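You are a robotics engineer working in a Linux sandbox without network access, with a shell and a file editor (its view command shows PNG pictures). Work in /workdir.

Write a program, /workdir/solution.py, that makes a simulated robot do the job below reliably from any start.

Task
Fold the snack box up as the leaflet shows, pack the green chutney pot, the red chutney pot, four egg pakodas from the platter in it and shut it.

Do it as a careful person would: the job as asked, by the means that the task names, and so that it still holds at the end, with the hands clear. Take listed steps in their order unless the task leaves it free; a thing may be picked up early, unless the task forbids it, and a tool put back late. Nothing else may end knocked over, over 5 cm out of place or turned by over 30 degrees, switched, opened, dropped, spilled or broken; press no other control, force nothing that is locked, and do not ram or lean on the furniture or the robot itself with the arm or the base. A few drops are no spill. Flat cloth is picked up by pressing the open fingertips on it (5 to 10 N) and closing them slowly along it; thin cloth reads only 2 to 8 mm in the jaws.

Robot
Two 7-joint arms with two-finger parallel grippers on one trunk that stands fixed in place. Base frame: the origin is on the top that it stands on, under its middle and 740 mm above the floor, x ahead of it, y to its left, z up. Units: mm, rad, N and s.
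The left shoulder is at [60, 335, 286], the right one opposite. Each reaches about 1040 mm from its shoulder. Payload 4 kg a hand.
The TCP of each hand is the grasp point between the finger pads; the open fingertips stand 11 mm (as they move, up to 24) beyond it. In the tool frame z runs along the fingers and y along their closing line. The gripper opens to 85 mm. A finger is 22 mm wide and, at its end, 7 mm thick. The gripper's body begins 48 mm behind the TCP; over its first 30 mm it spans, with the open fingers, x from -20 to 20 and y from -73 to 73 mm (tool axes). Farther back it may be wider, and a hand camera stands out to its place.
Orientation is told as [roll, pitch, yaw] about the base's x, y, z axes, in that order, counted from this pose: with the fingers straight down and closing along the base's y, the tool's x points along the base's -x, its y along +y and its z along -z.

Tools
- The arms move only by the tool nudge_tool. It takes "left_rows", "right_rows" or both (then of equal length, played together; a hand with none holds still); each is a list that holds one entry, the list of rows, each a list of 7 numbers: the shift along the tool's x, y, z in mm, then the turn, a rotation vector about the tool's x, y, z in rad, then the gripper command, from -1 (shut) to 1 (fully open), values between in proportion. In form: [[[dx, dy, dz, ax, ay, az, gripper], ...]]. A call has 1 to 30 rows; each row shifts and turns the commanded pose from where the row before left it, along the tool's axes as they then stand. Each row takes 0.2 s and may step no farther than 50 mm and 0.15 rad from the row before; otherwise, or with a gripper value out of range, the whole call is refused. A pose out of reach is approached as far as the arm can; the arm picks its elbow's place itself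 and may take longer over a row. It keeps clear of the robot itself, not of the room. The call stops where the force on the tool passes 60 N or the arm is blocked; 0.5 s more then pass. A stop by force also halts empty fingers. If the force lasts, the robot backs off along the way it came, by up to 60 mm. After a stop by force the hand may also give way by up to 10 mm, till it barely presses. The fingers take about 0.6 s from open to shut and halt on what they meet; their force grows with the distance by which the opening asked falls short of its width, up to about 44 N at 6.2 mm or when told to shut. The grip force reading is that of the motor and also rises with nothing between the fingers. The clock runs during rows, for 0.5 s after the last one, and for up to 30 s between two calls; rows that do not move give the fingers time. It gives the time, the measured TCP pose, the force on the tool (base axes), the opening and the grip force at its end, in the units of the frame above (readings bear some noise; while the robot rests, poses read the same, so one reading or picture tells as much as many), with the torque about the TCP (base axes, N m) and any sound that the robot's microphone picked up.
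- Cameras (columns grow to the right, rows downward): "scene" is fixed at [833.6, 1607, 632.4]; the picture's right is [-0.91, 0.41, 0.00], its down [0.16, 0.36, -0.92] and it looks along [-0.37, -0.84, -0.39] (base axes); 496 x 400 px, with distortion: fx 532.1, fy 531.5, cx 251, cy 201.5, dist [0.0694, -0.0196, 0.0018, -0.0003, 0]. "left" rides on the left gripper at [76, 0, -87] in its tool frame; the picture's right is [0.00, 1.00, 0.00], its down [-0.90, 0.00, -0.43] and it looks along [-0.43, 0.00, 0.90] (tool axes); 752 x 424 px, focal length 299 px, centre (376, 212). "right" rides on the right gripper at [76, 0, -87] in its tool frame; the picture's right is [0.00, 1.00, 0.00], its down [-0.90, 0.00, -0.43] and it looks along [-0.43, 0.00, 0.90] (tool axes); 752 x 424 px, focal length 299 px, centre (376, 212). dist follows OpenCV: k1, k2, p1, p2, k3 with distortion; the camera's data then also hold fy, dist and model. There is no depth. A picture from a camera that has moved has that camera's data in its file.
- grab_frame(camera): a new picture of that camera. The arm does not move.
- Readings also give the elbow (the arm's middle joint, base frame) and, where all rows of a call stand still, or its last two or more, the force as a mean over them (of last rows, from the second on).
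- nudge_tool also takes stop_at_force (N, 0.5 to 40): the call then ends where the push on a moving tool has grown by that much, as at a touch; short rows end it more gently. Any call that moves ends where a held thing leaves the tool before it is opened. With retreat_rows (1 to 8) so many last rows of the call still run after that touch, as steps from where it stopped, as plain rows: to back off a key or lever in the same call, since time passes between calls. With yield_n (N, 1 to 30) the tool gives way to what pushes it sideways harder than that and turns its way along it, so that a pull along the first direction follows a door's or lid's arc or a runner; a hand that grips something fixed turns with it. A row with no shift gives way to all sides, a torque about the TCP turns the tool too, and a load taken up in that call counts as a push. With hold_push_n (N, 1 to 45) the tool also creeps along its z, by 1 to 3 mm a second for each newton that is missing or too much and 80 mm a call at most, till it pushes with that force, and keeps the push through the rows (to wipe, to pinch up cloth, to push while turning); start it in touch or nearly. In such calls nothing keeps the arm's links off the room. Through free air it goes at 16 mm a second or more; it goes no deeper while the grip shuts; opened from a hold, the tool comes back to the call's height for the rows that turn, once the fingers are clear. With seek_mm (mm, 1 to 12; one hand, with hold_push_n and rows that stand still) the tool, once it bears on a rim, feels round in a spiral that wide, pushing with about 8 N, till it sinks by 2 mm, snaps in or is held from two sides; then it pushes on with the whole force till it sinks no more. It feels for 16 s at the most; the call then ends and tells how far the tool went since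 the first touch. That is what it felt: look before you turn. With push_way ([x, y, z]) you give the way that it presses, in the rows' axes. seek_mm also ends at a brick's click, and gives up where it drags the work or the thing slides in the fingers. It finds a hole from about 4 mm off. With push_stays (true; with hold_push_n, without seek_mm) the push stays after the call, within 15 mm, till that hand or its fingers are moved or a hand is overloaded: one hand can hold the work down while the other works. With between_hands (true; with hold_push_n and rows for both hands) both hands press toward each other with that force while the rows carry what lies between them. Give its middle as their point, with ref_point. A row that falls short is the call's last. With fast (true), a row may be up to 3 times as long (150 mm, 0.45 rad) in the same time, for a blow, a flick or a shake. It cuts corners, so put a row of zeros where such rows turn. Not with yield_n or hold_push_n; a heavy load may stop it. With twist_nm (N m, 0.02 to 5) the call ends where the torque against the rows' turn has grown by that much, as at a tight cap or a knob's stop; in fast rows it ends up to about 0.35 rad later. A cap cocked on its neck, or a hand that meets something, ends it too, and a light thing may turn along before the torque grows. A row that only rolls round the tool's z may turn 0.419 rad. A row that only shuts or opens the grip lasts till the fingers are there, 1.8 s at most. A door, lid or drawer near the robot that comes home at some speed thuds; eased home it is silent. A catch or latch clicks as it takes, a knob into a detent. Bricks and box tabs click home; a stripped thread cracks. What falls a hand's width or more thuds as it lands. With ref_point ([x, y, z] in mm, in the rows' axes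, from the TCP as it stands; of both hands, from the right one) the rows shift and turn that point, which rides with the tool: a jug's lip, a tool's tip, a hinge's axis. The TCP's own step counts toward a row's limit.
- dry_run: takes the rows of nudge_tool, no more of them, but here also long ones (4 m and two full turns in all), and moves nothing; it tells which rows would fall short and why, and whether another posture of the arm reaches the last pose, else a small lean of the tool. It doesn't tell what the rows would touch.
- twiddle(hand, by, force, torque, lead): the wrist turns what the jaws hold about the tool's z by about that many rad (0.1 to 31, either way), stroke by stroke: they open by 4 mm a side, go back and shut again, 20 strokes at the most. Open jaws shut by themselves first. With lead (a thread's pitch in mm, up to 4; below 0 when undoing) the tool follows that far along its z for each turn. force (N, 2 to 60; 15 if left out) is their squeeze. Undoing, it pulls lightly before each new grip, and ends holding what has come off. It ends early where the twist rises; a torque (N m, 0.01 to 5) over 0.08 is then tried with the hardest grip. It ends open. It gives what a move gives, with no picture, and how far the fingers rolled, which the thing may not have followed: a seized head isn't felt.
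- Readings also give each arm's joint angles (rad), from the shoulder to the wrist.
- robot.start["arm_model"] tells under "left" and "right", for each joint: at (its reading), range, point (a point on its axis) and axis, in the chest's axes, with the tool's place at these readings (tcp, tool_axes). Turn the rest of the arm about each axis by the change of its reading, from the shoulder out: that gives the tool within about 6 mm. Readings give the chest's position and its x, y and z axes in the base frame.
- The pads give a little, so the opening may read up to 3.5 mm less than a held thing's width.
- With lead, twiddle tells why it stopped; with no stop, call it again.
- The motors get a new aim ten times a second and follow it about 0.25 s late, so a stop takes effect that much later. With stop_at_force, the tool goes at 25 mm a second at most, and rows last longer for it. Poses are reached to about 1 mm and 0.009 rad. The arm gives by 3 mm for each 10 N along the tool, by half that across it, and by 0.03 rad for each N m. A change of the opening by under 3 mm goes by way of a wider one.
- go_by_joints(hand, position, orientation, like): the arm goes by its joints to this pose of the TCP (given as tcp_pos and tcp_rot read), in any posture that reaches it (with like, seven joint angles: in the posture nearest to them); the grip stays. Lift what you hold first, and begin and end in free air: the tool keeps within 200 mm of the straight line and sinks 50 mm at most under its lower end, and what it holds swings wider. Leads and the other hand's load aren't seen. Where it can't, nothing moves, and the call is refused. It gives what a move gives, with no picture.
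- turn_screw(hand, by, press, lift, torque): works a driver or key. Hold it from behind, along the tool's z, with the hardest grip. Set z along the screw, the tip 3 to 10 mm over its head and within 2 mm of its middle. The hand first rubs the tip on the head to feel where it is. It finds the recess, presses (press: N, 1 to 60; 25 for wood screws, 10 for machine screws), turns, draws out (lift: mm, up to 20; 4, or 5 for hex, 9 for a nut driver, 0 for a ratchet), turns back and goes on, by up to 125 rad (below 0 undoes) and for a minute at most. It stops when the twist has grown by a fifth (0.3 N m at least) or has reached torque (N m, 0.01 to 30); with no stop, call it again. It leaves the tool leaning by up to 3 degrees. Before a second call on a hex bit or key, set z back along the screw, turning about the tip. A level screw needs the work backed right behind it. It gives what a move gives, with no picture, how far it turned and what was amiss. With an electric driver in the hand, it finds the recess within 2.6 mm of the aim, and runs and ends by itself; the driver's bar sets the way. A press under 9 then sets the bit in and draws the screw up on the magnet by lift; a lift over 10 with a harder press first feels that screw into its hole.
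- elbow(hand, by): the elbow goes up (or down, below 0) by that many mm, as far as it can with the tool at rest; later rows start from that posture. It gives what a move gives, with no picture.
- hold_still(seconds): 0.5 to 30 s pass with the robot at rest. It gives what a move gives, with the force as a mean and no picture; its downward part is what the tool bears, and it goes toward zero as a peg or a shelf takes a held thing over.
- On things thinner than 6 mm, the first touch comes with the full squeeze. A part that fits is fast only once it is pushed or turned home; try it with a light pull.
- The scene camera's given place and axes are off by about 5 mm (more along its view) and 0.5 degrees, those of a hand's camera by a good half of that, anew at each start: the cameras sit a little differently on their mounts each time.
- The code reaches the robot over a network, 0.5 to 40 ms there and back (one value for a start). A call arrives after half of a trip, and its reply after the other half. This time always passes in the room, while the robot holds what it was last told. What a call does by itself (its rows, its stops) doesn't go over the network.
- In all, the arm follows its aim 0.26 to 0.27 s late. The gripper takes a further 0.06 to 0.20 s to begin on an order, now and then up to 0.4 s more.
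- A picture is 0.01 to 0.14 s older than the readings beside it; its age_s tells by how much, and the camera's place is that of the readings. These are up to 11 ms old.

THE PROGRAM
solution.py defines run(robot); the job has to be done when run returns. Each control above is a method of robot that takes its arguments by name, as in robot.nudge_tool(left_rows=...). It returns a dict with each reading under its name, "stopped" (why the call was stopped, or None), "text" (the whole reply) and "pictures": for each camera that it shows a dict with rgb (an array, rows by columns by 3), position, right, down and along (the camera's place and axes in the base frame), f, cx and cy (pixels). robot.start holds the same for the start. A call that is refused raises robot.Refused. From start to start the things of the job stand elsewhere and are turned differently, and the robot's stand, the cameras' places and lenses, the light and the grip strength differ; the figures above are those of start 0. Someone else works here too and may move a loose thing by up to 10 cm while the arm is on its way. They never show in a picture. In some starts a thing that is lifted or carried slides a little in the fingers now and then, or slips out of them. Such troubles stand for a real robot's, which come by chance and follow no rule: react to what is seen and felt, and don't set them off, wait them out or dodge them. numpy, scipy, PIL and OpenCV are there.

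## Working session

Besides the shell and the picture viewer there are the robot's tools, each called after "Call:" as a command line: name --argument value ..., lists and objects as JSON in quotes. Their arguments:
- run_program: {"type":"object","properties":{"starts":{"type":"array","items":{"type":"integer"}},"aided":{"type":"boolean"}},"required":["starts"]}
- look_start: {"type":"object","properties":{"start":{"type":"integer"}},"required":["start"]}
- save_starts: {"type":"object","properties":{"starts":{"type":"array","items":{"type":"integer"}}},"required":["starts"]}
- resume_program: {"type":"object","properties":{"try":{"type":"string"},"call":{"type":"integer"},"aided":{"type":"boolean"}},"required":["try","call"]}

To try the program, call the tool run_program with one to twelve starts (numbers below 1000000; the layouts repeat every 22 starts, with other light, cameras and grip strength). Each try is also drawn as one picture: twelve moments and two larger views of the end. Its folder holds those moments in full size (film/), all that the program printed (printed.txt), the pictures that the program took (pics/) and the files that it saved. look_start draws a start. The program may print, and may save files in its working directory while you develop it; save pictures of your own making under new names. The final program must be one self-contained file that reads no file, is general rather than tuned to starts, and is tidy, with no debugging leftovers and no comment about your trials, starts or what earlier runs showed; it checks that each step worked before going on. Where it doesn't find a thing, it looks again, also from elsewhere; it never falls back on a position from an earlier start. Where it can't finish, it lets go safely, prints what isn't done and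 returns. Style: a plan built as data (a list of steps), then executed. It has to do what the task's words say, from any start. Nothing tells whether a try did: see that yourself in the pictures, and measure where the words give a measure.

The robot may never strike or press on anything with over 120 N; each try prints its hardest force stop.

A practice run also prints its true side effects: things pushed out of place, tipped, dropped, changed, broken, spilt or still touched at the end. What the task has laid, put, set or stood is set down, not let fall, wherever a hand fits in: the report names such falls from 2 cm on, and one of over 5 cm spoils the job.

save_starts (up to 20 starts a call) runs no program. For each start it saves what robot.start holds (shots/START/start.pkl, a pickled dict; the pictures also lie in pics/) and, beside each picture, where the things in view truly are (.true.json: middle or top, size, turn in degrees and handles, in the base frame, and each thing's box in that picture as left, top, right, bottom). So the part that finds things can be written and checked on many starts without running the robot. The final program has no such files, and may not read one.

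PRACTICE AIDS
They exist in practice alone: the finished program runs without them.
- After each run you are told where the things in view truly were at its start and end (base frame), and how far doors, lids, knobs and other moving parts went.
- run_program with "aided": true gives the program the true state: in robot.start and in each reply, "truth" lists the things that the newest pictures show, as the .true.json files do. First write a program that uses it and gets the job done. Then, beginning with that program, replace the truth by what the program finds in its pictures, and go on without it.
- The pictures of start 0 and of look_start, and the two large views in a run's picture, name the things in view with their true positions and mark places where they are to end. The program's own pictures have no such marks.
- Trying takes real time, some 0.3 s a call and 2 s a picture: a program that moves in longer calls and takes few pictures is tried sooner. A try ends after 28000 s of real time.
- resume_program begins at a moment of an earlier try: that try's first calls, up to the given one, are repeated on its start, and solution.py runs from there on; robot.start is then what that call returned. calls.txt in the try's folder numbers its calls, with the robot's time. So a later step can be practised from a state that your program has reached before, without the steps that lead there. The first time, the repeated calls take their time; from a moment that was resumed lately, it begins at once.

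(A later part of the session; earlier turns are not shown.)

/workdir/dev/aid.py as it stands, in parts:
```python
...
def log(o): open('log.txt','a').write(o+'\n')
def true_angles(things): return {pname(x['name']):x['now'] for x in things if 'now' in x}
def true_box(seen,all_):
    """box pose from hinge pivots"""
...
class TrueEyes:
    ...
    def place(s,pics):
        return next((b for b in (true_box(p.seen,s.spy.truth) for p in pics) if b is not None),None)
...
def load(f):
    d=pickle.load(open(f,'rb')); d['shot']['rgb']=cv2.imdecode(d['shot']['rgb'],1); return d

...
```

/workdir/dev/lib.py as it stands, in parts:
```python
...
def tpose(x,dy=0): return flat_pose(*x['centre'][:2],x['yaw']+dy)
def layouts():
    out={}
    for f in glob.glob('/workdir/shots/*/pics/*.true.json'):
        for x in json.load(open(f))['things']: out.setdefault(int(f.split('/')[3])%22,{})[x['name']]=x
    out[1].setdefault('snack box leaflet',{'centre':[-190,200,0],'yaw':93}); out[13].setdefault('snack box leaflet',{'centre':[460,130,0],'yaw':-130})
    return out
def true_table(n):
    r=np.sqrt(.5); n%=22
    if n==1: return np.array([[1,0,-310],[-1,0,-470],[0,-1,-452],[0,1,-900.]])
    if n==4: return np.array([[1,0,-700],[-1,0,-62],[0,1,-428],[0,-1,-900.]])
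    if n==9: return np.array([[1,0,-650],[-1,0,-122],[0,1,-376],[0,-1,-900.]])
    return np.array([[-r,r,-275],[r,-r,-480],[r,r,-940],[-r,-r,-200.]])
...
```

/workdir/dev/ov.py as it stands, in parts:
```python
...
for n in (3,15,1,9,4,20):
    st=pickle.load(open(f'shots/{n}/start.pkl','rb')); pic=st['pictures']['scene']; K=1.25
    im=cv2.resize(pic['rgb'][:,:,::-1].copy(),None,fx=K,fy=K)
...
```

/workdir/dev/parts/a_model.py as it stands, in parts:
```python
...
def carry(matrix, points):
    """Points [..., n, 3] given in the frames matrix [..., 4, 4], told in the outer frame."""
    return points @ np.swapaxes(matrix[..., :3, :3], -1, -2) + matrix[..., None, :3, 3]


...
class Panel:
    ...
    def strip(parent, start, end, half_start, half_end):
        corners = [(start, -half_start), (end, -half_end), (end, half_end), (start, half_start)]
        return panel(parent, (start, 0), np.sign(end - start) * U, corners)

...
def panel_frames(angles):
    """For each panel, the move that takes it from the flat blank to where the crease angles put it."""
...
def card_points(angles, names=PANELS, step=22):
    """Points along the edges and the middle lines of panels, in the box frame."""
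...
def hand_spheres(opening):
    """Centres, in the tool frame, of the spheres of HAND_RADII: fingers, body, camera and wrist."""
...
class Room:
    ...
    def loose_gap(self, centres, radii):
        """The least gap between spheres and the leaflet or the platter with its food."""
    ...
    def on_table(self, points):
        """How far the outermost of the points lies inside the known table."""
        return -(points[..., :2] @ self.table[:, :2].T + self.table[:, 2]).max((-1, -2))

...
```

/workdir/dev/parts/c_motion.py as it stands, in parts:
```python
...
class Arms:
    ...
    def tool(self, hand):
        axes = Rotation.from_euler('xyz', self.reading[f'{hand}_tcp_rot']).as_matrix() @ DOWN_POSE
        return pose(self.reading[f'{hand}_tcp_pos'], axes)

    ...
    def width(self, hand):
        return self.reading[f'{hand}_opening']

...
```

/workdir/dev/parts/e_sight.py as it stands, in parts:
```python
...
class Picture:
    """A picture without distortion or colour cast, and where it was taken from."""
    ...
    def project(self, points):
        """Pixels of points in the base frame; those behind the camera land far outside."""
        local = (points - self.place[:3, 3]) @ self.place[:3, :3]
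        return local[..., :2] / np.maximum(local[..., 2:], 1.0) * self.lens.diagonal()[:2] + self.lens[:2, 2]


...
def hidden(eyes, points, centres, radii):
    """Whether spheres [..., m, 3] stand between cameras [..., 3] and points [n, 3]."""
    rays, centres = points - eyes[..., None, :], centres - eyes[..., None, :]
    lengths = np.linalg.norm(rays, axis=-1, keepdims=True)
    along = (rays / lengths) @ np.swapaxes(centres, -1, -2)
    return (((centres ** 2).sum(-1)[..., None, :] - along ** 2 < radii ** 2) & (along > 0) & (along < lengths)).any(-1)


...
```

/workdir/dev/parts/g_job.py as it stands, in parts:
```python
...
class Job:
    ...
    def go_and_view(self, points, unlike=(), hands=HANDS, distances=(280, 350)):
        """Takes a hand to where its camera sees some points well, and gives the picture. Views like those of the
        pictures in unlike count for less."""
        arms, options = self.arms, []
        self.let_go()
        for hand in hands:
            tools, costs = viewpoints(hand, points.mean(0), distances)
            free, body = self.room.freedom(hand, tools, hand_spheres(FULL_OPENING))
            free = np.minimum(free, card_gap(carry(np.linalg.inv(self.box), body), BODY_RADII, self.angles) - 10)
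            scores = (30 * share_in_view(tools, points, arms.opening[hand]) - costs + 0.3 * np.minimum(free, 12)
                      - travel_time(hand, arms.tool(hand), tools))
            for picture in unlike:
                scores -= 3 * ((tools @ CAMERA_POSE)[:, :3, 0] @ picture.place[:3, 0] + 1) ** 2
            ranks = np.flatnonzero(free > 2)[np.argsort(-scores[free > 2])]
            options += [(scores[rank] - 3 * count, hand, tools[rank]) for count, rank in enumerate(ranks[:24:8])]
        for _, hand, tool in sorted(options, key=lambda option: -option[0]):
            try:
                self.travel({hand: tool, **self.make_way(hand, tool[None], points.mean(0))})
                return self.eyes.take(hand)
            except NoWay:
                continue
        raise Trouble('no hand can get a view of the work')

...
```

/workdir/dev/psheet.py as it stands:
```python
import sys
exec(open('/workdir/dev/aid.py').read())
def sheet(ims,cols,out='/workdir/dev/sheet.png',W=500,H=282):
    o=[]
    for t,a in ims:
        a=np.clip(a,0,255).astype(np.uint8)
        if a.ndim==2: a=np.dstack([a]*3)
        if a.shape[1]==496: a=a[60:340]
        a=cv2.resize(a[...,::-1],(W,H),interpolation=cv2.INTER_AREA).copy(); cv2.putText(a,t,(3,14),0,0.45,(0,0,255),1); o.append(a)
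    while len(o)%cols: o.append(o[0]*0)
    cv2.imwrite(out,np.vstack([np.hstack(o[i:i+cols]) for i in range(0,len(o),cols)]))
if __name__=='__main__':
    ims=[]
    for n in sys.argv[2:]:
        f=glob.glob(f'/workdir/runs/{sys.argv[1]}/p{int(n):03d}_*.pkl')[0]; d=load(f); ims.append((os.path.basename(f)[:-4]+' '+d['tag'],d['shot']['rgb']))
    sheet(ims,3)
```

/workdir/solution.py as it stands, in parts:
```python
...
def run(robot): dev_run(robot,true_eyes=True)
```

View /workdir/dev/sheet.png

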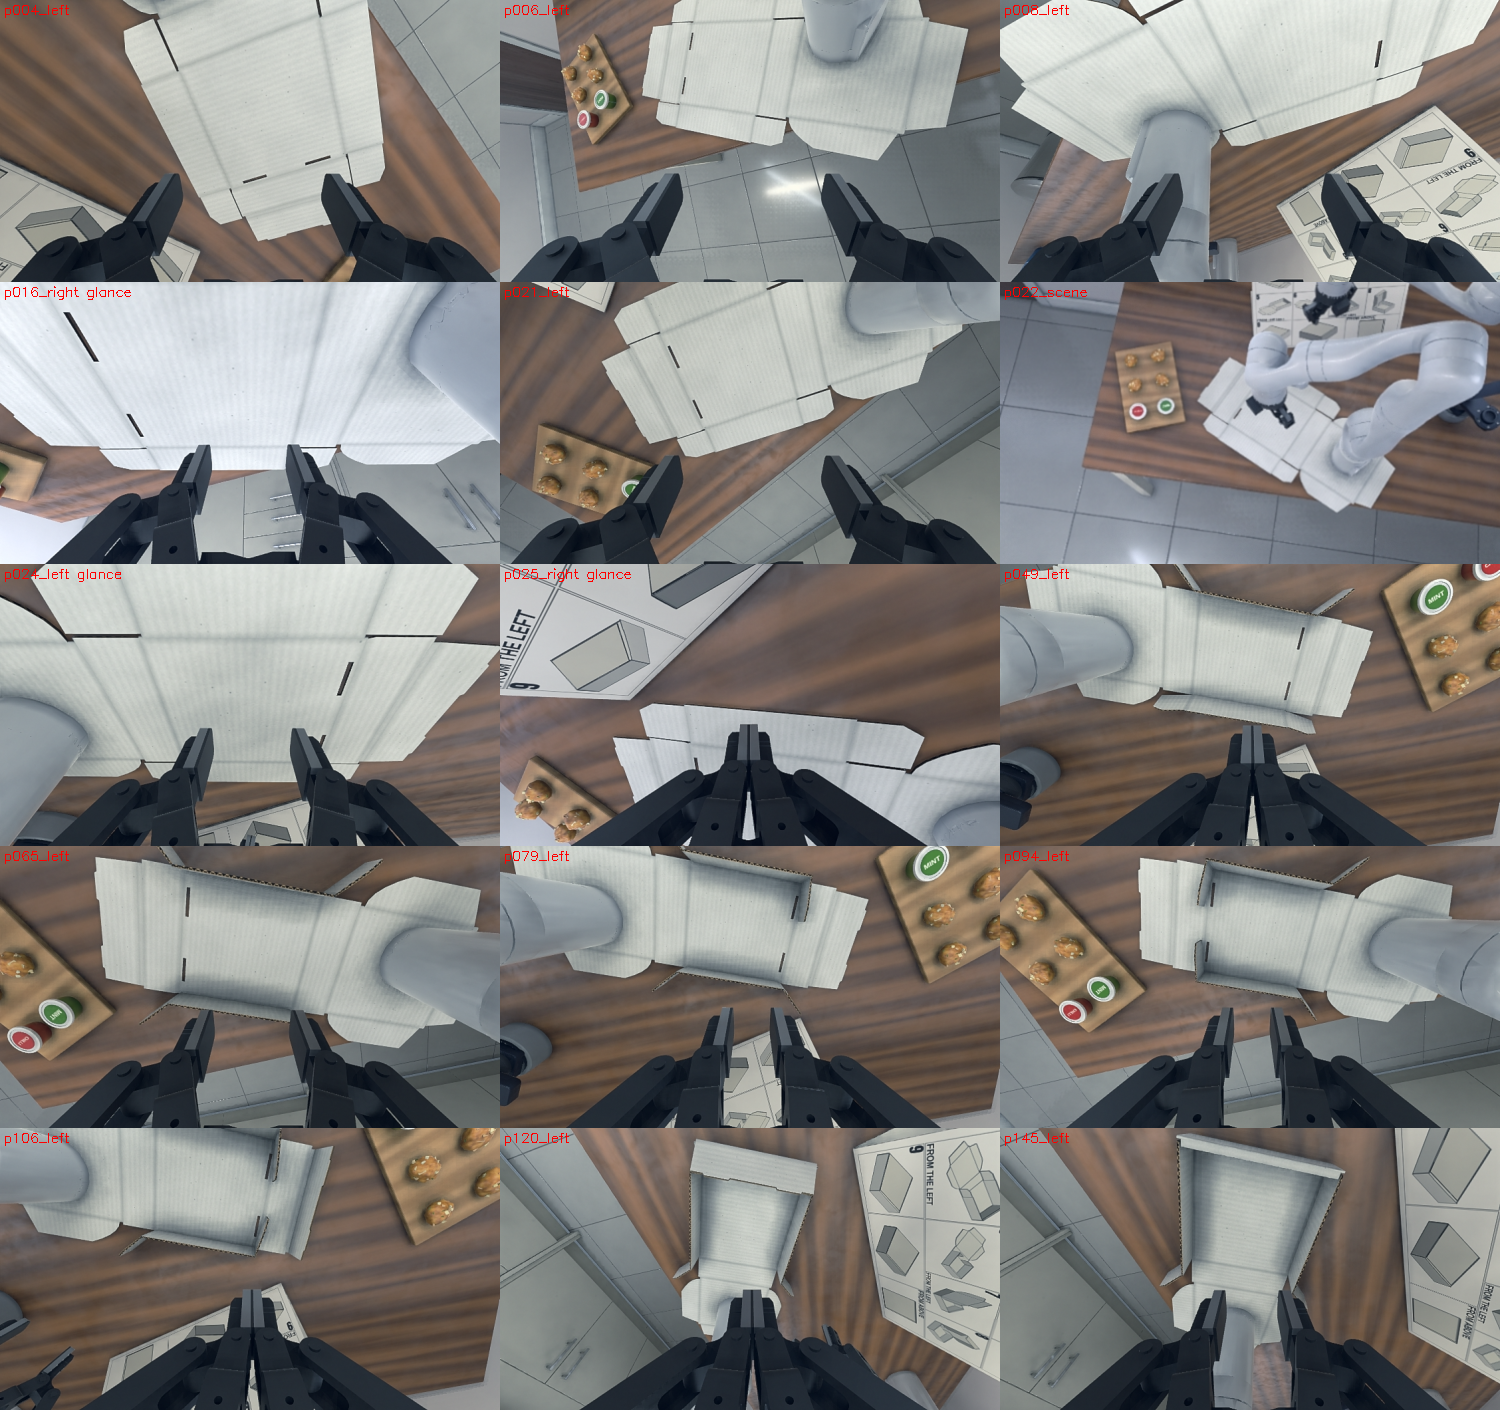

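```bash
cd /workdir; ls runs/068_start3/p*.pkl; python dev/psheet.py 062_start3 196 277 301 324 340 367 381 384 386 392 396 464 468 479 490
```

```text
runs/068_start3/p481_right.pkl
runs/068_start3/p482_left.pkl
runs/068_start3/p488_scene.pkl
runs/068_start3/p501_scene.pkl
runs/068_start3/p506_right.pkl
runs/068_start3/p507_scene.pkl
```

View /workdir/dev/sheet.png

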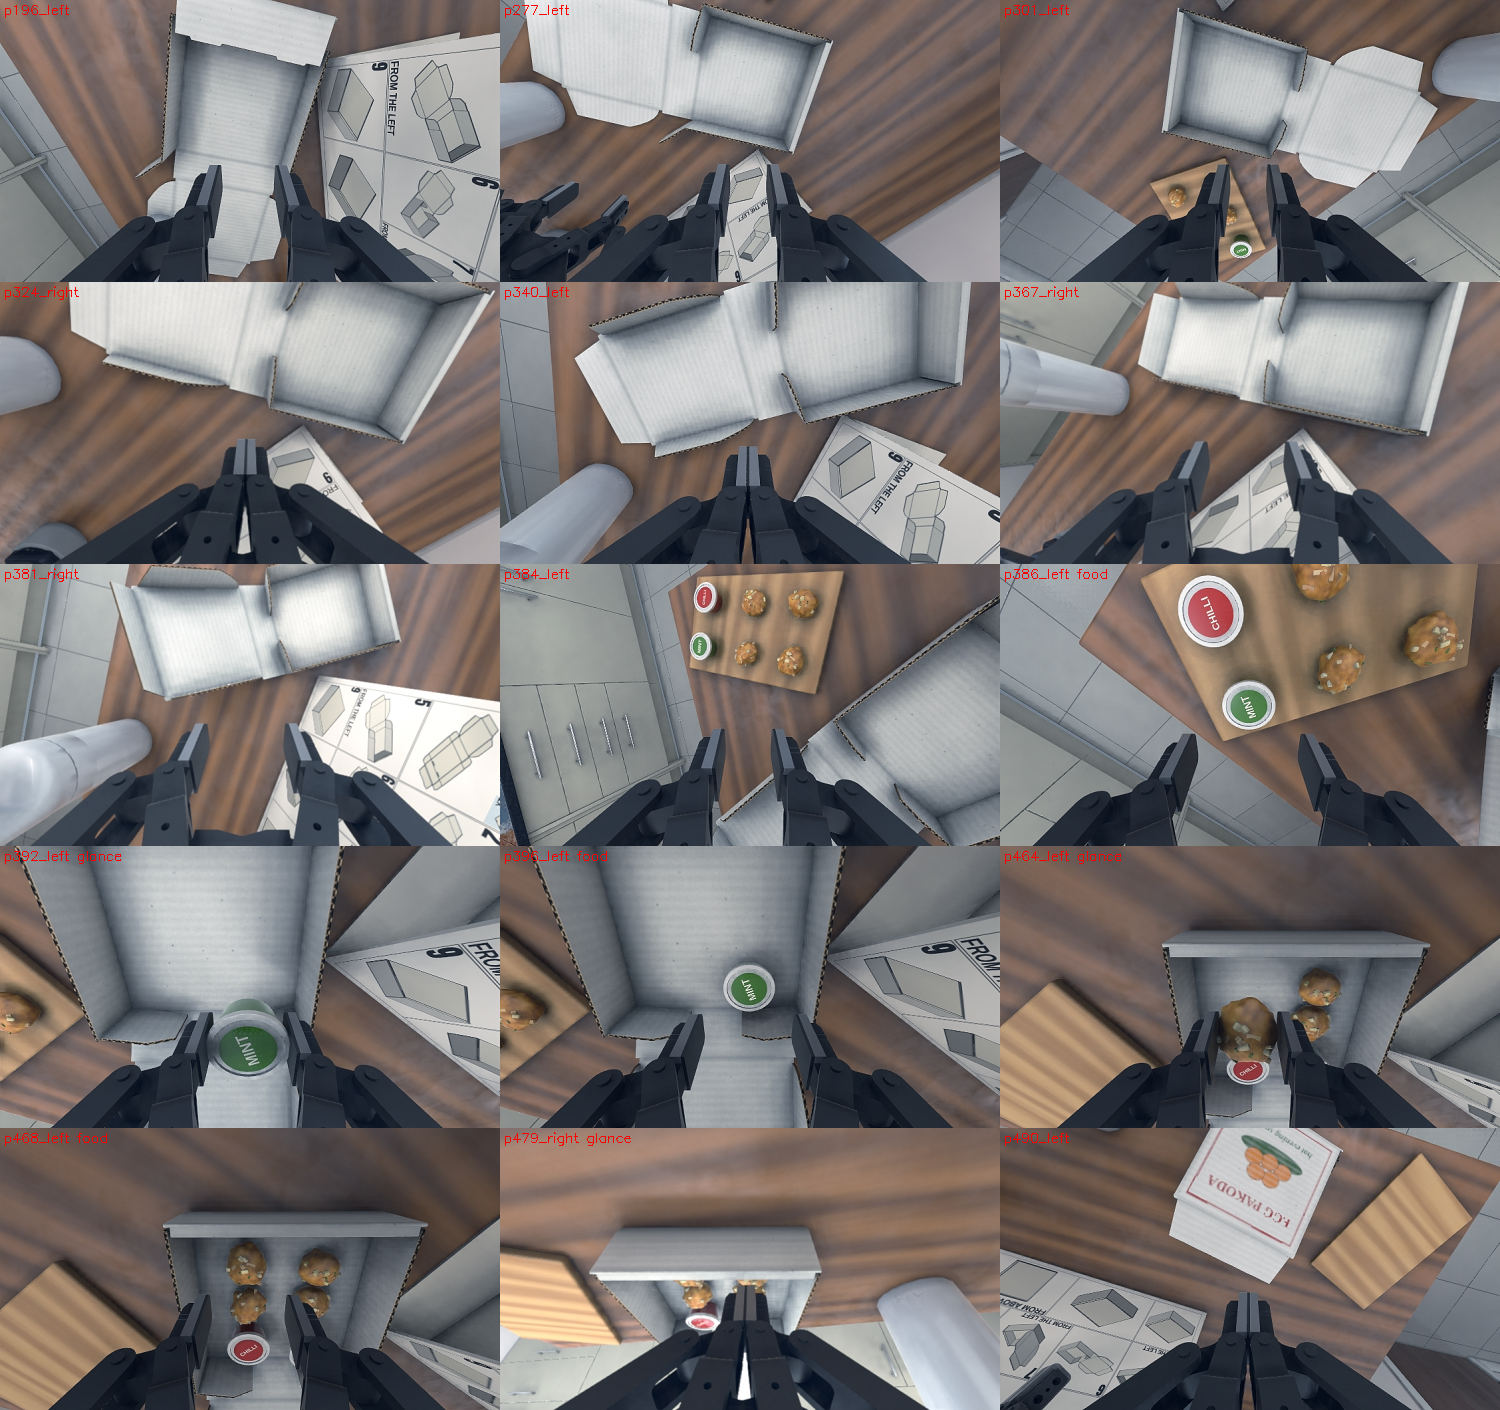

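```bash
cd /workdir; cat > /tmp/v.py <<'E'
exec(open('/workdir/dev/psheet.py').read().split("if __name__")[0])
o=[]
for n in [0,1,2,3,4,5,6,7,8,9,10,13,14,17,19,21]:
    s=pickle.load(open(f'shots/{n}/start.pkl','rb')); a=cv2.resize(s['pictures']['scene']['rgb'][...,::-1],(397,320),interpolation=cv2.INTER_AREA).copy(); cv2.putText(a,str(n),(3,14),0,0.5,(0,0,255),1); o.append(a)
cv2.imwrite('dev/sheet.png',np.vstack([np.hstack(o[i:i+4]) for i in range(0,16,4)]))
print([k for k in s], {k:v for k,v in s['pictures']['left'].items() if k!='rgb'})
E
python /tmp/v.py; sed -n 1,110p dev/parts/c_motion.py
```

```text
['stopped', 'text', 'clock', 'left_tcp_pos', 'left_tcp_rot', 'left_ft_force', 'left_wrist_torque', 'left_opening', 'left_finger_force', 'left_joint angles', 'left_elbow', 'right_tcp_pos', 'right_tcp_rot', 'right_ft_force', 'right_wrist_torque', 'right_opening', 'right_finger_force', 'right_joint angles', 'right_elbow', 'chest position', 'chest axes', 'pictures', 'arm_model'] {'position': array([346.6, 462.2, 395.8]), 'right': array([-0.,  1.,  0.]), 'down': array([0.9, 0. , 0.4]), 'along': array([ 0.4,  0. , -0.9]), 'f': 299.1, 'cx': 376.0, 'cy': 212.0, 'age_s': 0.116}


# ---------------------------------------------------------------- moving the arms

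DOWN_POSE = np.diag([-1.0, 1, -1])


class Arms:
    """Sends rows to the robot and keeps track of what each hand was last told."""

    def __init__(self, robot):
        self.robot = robot
        self.reading = dict(robot.start)
        self.aim = {hand: self.tool(hand) for hand in HANDS}
        self.opening = {hand: min(self.reading[f'{hand}_opening'], FULL_OPENING) for hand in HANDS}
        self.pressing, self.heard = {}, []
        for hand in HANDS:
            # An upper arm that starts bent backward stays so: it might meet a shelf on its way through the upright.
            _, lift, roll = self.joints(hand)[:3] * JOINT_SIGNS[hand][:3]
            ELBOW_SWIVEL[hand] = -78.0 * np.sign(roll) if lift < 0 else 0.0

    def tool(self, hand):
        axes = Rotation.from_euler('xyz', self.reading[f'{hand}_tcp_rot']).as_matrix() @ DOWN_POSE
        return pose(self.reading[f'{hand}_tcp_pos'], axes)

    def force(self, hand):
        return np.array(self.reading[f'{hand}_ft_force'])

    def width(self, hand):
        return self.reading[f'{hand}_opening']

    def squeeze(self, hand):
        return self.reading[f'{hand}_finger_force']

    def note(self, reply):
        self.reading.update(reply)
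        self.heard += re.findall(r'\w+', reply.get('heard') or '')
        return reply

    def play(self, paths, openings=None, stride=40.0, swing=0.14, carrying=False, **options):
        """Leads the hands through equally many poses each; returns why the robot stopped, if it did. Card that
        comes off the fingers ends the move only if something is being carried."""
        count = len(next(iter(paths.values())))
        openings = {hand: np.broadcast_to((openings or {}).get(hand, self.opening[hand]), count) for hand in paths}
        moment, hitches = 0, 0
        while moment < count:
            rows, aims, moments = self.make_rows(paths, openings, moment, stride, swing)
            reply = self.note(self.robot.nudge_tool(**{f'{hand}_rows': [rows[hand]] for hand in paths}, **options))
            stopped = reply['stopped']
            for hand in paths:
                self.aim[hand] = self.tool(hand) if stopped else aims[hand]
                self.opening[hand] = (rows[hand][-1][6] + 1) / 2 * FULL_OPENING
            if not stopped and 'out of reach' in reply['text'] and self.falls_short(paths):
                return 'a pose is out of reach'
            if not stopped:
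                moment = moments[-1]
            elif 'left the tool' in stopped and not carrying and hitches < 6:
                moment, hitches = moments[int(re.search(r'row (\d+)', stopped).group(1)) - 1], hitches + 1
            else:
                return stopped
        return None

    def falls_short(self, hands):
        corners = 100 * np.eye(3)
        return any(abs(carry(self.aim[hand], corners) - carry(self.tool(hand), corners)).max() > 22 for hand in hands)

    def make_rows(self, paths, openings, moment, stride, swing):
        """One call's rows from a moment of the paths on, the aims they end at and the moment due at each row."""
        rows, aims, moments = {hand: [] for hand in paths}, {hand: self.aim[hand] for hand in paths}, [moment]
        while moment < len(next(iter(paths.values()))) and len(moments) <= 30:
            steps = {hand: np.linalg.inv(aims[hand]) @ path[moment] for hand, path in paths.items()}
            turns = {hand: Rotation.from_matrix(step[:3, :3]).as_rotvec() for hand, step in steps.items()}
            parts = 1 + int(max(max(np.linalg.norm(steps[hand][:3, 3]) / stride, np.linalg.norm(turns[hand]) / swing)
                                for hand in paths))
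            for hand in paths:
                shift, twist = steps[hand][:3, 3] / parts, turns[hand] / parts
                grip = float(2 * openings[hand][moment] / FULL_OPENING - 1)
                rows[hand].append([*shift.tolist(), *twist.tolist(), grip])
                aims[hand] = aims[hand] @ pose(shift, Rotation.from_rotvec(twist).as_matrix())
            moment += parts == 1
            moments.append(moment)
        return rows, aims, moments

    def follow(self, paths, openings=None, **options):
        stopped = self.play(paths, openings, **options)
        if stopped:
            raise Trouble(f'the arm stopped: {stopped}')

    def grip(self, hand, opening):
        self.follow({hand: [self.aim[hand]] * 4}, {hand: opening})

    def grasp(self, hand):
        """Shuts the fingers round a piece of food, no harder than it takes to carry it."""
        for opening in (42.5, 38, 34, 30, 24):
            self.grip(hand, opening)
            if self.squeeze(hand) > 11:
                return
        raise Trouble('the fingers have found no food')

    def holds_food(self, hand):
        return self.width(hand) > max(self.opening[hand] + 0.7, 24) and self.squeeze(hand) > 5

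    def set_down(self, hand, put, unsure=16.0):
        """Lowers a piece till it stands, feeling for the last of the way; lets go of it and lifts the hand."""
        self.follow({hand: [shifted(put, unsure * UP)]}, carrying=True)
        self.play({hand: [shifted(put, rise * UP) for rise in (10, 5, 2, -1, -4)]}, stop_at_force=2.5, carrying=True)
        self.settle()
        self.follow({hand: [shifted(self.aim[hand], rise * UP) for rise in (0, 0, 0, 0, 20, 72)]},
                    {hand: self.width(hand) + 10})
```

View /workdir/dev/sheet.png

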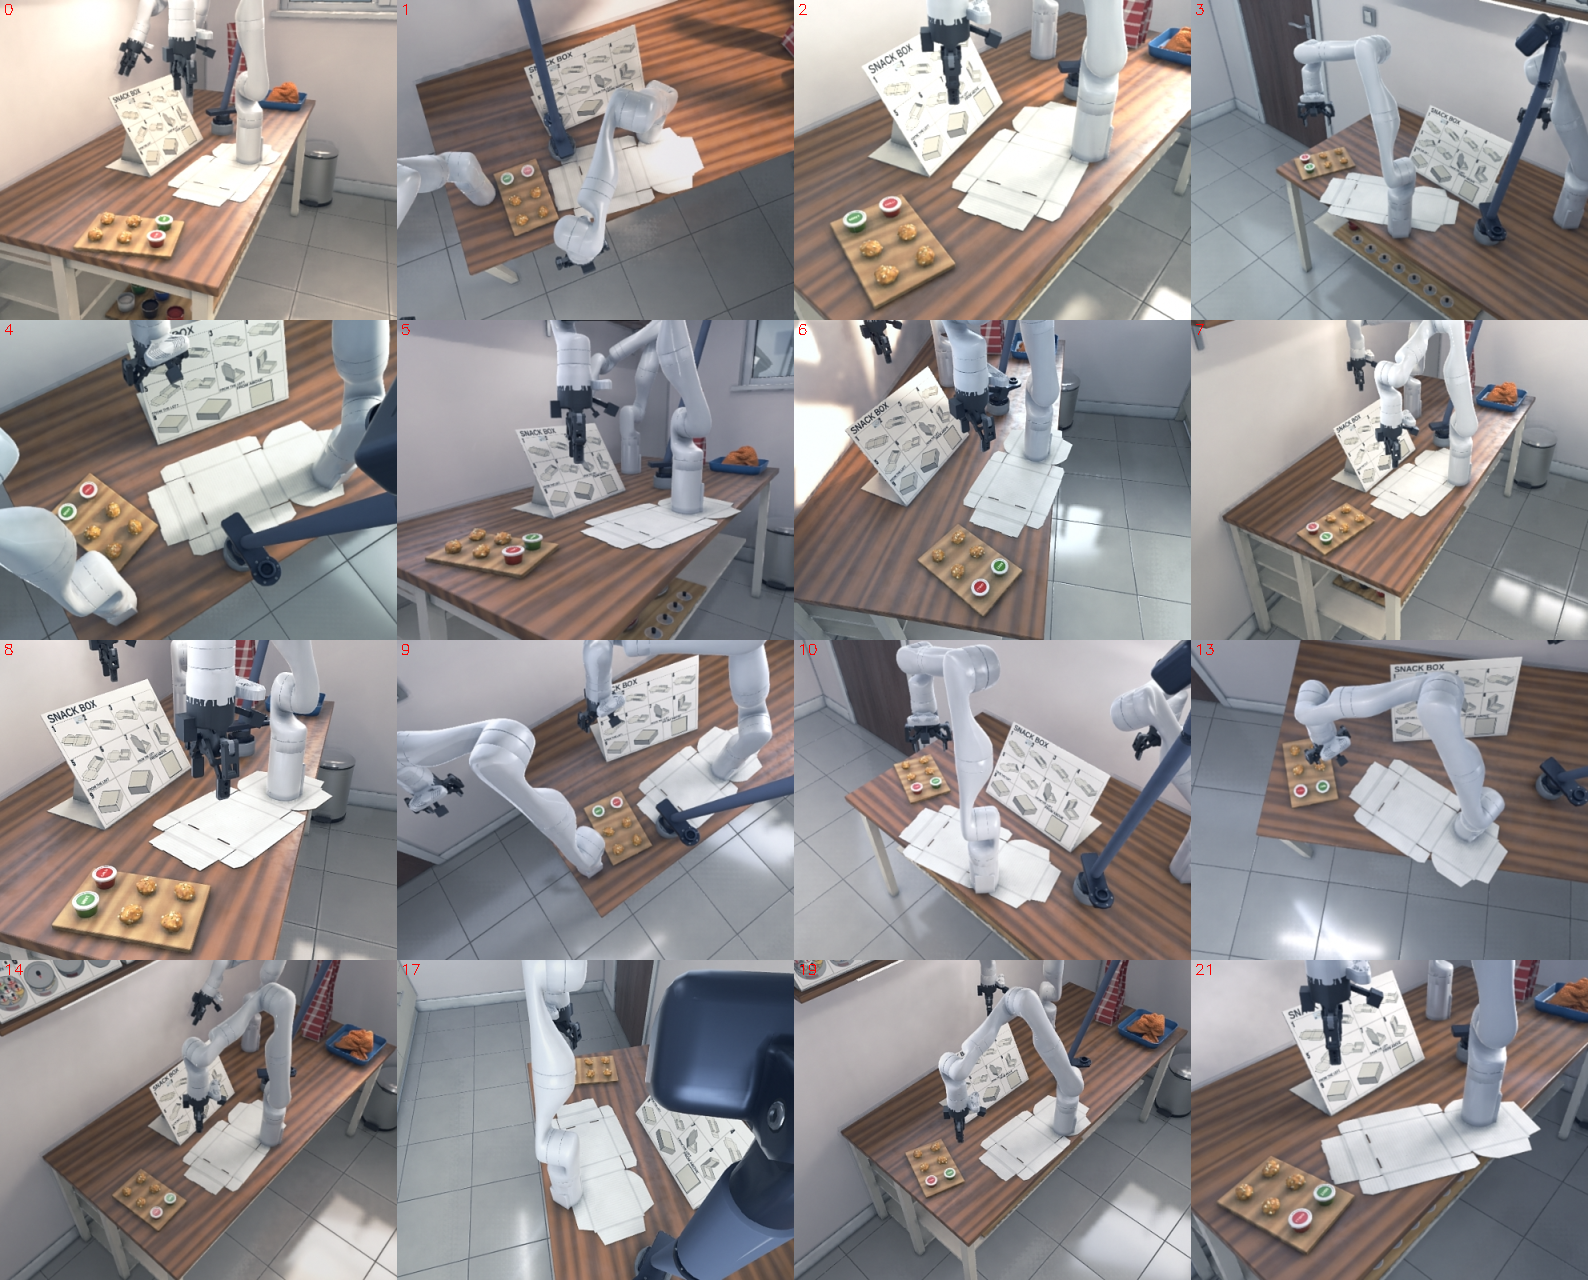

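```bash
cd /workdir; cat > dev/data.py <<'E'
exec(open('/workdir/dev/psheet.py').read().split("if __name__")[0])
class FakeArms(Arms):
    def __init__(s,reading):
        s.reading=reading; s.opening={h:reading[h+'_opening'] for h in HANDS}; s.pressing={}
def starts(): return sorted(int(d) for d in os.listdir('/workdir/shots'))
def start_data(n):
    s=pickle.load(open(f'/workdir/shots/{n}/start.pkl','rb')); return s
def true_world(n):
    T=layouts()[n%22]
    if n%22==13: T['snack box leaflet']={'centre':[437,116,0],'yaw':-123}
    return tpose(T['snack box'],-90),Room(tpose(T['snack box leaflet']),tpose(T['platter']),true_table(n))
def run_pics(run,pat='*'):
    for f in sorted(glob.glob(f'/workdir/runs/{run}/p[0-9]*_{pat}.pkl')):
        d=load(f); d['n']=int(os.path.basename(f)[1:4].strip('_')); d['file']=f; d['tangles']=true_angles(d['all'].values()); d['tbox']=true_box(d['truth'],d['all']); yield d
E
cat > /tmp/c.py <<'E'
exec(open('/workdir/dev/data.py').read())
rng=np.random.default_rng(0)
def feats(rgb):
    lg=np.log(cv2.GaussianBlur(rgb,(0,0),0.8)+8)
    f=np.dstack([lg.mean(2),lg[...,0]-lg[...,1],lg[...,1]-lg[...,2]])
    s=f[::4,::4].reshape(-1,3)
    s=s[np.hypot(s[:,1],s[:,2])<0.2]
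    k=s[:,0]-1.0*(s[:,1]+s[:,2])
    return f-np.median(s[k>=np.percentile(k,88)],0)
rows=[]
def add(tag,pic,arms,box,angles,room):
    f=feats(pic.rgb); eye=pic.place[:3,3]
    C=[STAND[:,:3]];R=[STAND[:,3]+8]
    for h in HANDS:
        t=arms.tool(h); e=np.array(arms.reading[h+'_elbow']); w=t[:3,3]-WRIST*t[:3,2]
        C+=[carry(t,hand_spheres(arms.width(h)))[:10 if pic.camera==h else 99],np.linspace(SHOULDER[h],e,8),np.linspace(e,w,6)]; R+=[(HAND_RADII+8)[:10 if pic.camera==h else 99],np.full(14,65)]
    C=np.vstack(C);R=np.concatenate(R)
    def samp(P):
        px=pic.project(P); ok=(px>2).all(1)&(px<pic.size-3).all(1)&~hidden(eye,P,C,R); px=px[ok].astype(int); return f[px[:,1],px[:,0]]
    F=panel_frames(angles); P=[]
    for n,p in PANELS.items():
        w=rng.dirichlet(np.ones(len(p.outline))*.7,20 if n not in('floor','lid') else 60); q=w@p.outline; q=q.mean(0)+.8*(q-q.mean(0)); P.append(carry(box@F[n],q))
    card=samp(np.vstack(P))
    T=np.c_[rng.uniform(-330,330,(900,2))+box[:2,3],np.zeros(900)]
    T=T[room.on_table(T[:,None])>25]
    cp=carry(box,card_points(angles,step=12)); cp=np.vstack([cp,carry(box,np.array([[u,v,2] for u in range(-300,140,20) for v in range(-80,81,20)]))])
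    T=T[~hidden(eye,T+0*UP,cp+2*UP,np.full(len(cp),24.))]; T=T[np.linalg.norm(T[:,None]-cp,axis=2).min(1)>24]
    ray=np.linspace(T,eye,60); T=T[room.loose_gap(ray[...,None,:],0).min(0)>15]
    wood=samp(T)
    plat=samp(carry(room.platter,np.array([(x,y,12) for x in(-73,0,73) for y in (-112,-44,36,112)])))
    rows.append((tag,card,wood,plat))
for n in starts():
    s=start_data(n); box,room=true_world(n)
    for c in('scene',*HANDS): add(f'{n}{c}',Picture(c,s['pictures'][c]),FakeArms(s),box,{},room)
for run in('062_start13','062_start4','062_start3'):
    room=true_world(int(run.split('start')[1]))[1]
    for d in run_pics(run):
        if d['tbox'] is not None and d['n']<385: add(f"{run[9:]}/{d['n']}{d['camera']}",Picture(d['camera'],d['shot']),FakeArms(d['reading']),d['tbox'],d['tangles'],room)
pickle.dump(rows,open('/tmp/rows.pkl','wb'))
np.set_printoptions(precision=2)
for name,i in(('card',1),('wood',2),('plat',3)):
    for grp in('scene','hand'):
        X=np.vstack([r[i] for r in rows if ('scene' in r[0])==(grp=='scene')]); print(name,grp,len(X),*[np.percentile(X[:,k],[2,10,50,90,98]) for k in range(3)])
X=np.vstack([r[1] for r in rows]+[r[2] for r in rows]); y=np.r_[np.ones(sum(len(r[1]) for r in rows)),-np.ones(sum(len(r[2]) for r in rows))]
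o=optimize.minimize(lambda w:np.mean(np.log(0.01+0.98/(1+np.exp(-y*(X@w[:3]+w[3]))))*-1),[5,-20,0,3.]); print(o.x,o.fun,np.mean(np.sign(X@o.x[:3]+o.x[3])!=y))
w=o.x
for t,c,wd,p in rows:
    e1=np.mean(c@w[:3]+w[3]<0) if len(c)>30 else 0; e2=np.mean(wd@w[:3]+w[3]>0) if len(wd)>30 else 0
    if max(e1,e2)>.15: print(t,round(e1,2),round(e2,2),np.median(c,0) if len(c) else '',np.median(wd,0) if len(wd) else '')
E
time python /tmp/c.py
```

```text
card scene 26232 [-0.79 -0.47 -0.02  0.08  0.14] [-0.06 -0.03 -0.    0.02  0.07] [-0.06 -0.02  0.    0.03  0.05]
card hand 43398 [-0.95 -0.53 -0.06  0.01  0.04] [-0.07 -0.04 -0.    0.01  0.07] [-0.08 -0.04 -0.    0.01  0.05]
wood scene 14416 [-1.15 -0.98 -0.69 -0.46 -0.39] [0.07 0.11 0.17 0.24 0.29] [-0.02  0.01  0.07  0.14  0.19]
wood hand 14922 [-1.22 -1.01 -0.72 -0.52 -0.36] [0.08 0.12 0.18 0.23 0.28] [-0.04 -0.    0.07  0.15  0.19]
plat scene 1083 [-0.87 -0.61 -0.38 -0.24 -0.09] [0.1  0.14 0.18 0.22 0.26] [0.04 0.11 0.19 0.25 0.3 ]
plat hand 784 [-0.85 -0.63 -0.4  -0.23 -0.1 ] [0.02 0.15 0.2  0.23 0.27] [0.   0.17 0.22 0.27 0.3 ]
[   0.63 -110.93   66.84    8.89] 0.05500356634265208 0.012185757012367633
13/83left 0.22 0.01 [-0.11 -0.    0.  ] [-0.65  0.14  0.03]
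3/149left 0.22 0.0 [-0.19 -0.   -0.01] [-0.64  0.17  0.06]
3/154left 0.22 0.0 [-0.15 -0.   -0.01] [-0.65  0.18  0.07]
3/221left 0.17 0.0 [-0.21 -0.01 -0.01] [-0.54  0.18  0.07]
3/226left 0.2 0.0 [-0.2 -0.  -0. ] [-0.59  0.17  0.06]
real	0m15.313s
user	0m26.893s
sys	0m2.628s
```

```bash
cd /workdir; cat > /tmp/c2.py <<'E'
exec(open('/workdir/dev/data.py').read())
def white(rgb):
    lg=np.log(cv2.GaussianBlur(rgb,(0,0),0.8)+8)
    f=np.dstack([lg.mean(2),lg[...,0]-lg[...,1],lg[...,1]-lg[...,2]])
    s=f[::4,::4].reshape(-1,3)
    s=s[np.hypot(s[:,1],s[:,2])<0.2]
    k=s[:,0]-1.0*(s[:,1]+s[:,2])
    return np.median(s[k>=np.percentile(k,88)],0)
np.set_printoptions(precision=2)
for run in('062_start13','062_start4','062_start3'):
    W={}
    for d in run_pics(run): W.setdefault((d['camera'],d['tag']),[]).append(white(d['shot']['rgb'].astype(np.float32)))
    for k,v in sorted(W.items()): v=np.array(v); print(run,k,len(v),*[np.percentile(v[:,i],[0,50,100]) for i in range(3)])
A=np.array([white(start_data(n)['pictures'][c]['rgb'].astype(np.float32)) for n in starts() for c in('scene',*HANDS)]).reshape(-1,3,3)
for c in range(3): print(*[np.percentile(A[:,c,i],[0,10,50,90,100]) for i in range(3)])
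E
python /tmp/c2.py
```

```text
062_start13 ('left', '') 13 [5.25 5.33 5.47] [-0.03 -0.02 -0.02] [0.03 0.03 0.04]
062_start13 ('left', 'glance') 15 [5.13 5.27 5.42] [-0.04 -0.02 -0.02] [0.02 0.03 0.04]
062_start13 ('right', '') 9 [5.35 5.45 5.52] [-0.03 -0.02 -0.02] [-0.03 -0.02 -0.02]
062_start13 ('right', 'glance') 10 [5.27 5.36 5.51] [-0.04 -0.03 -0.02] [-0.03 -0.03 -0.02]
062_start13 ('scene', '') 16 [5.34 5.38 5.4 ] [-0.03 -0.03 -0.02] [-0.06 -0.06 -0.04]
062_start4 ('left', '') 15 [5.28 5.39 5.48] [-0.02 -0.01 -0.01] [0.04 0.05 0.05]
062_start4 ('left', 'glance') 14 [5.17 5.4  5.47] [-0.02 -0.01 -0.01] [0.04 0.05 0.05]
062_start4 ('right', '') 7 [5.39 5.43 5.49] [0.02 0.02 0.02] [0.04 0.05 0.05]
062_start4 ('right', 'glance') 15 [5.24 5.38 5.55] [0.   0.02 0.02] [0.04 0.05 0.05]
062_start4 ('scene', '') 16 [5.44 5.5  5.51] [-0.02 -0.01 -0.01] [-0.    0.01  0.02]
062_start3 ('left', '') 39 [5.12 5.35 5.44] [-0.04 -0.01 -0.  ] [-0.02 -0.01  0.  ]
062_start3 ('left', 'food') 12 [5.01 5.18 5.21] [-0.04 -0.03 -0.02] [-0.03 -0.02 -0.  ]
062_start3 ('left', 'glance') 32 [4.92 5.27 5.46] [-0.05 -0.02 -0.01] [-0.04 -0.01 -0.  ]
062_start3 ('right', '') 12 [5.42 5.56 5.57] [-0.01 -0.    0.  ] [-0.    0.01  0.01]
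062_start3 ('right', 'glance') 26 [5.31 5.51 5.57] [-0.05  0.    0.01] [-0.05  0.01  0.02]
062_start3 ('scene', '') 39 [5.33 5.35 5.36] [-0.03 -0.01 -0.01] [-0.02 -0.02 -0.01]
[5.11 5.34 5.47 5.53 5.57] [-0.04 -0.03 -0.    0.02  0.15] [-0.05 -0.04 -0.01  0.02  0.09]
[5.16 5.33 5.47 5.55 5.57] [-0.18 -0.03  0.    0.02  0.04] [-0.08 -0.04 -0.    0.03  0.05]
[5.1  5.25 5.35 5.5  5.57] [-0.03 -0.01  0.02  0.06  0.09] [-0.07 -0.04  0.01  0.05  0.1 ]
```

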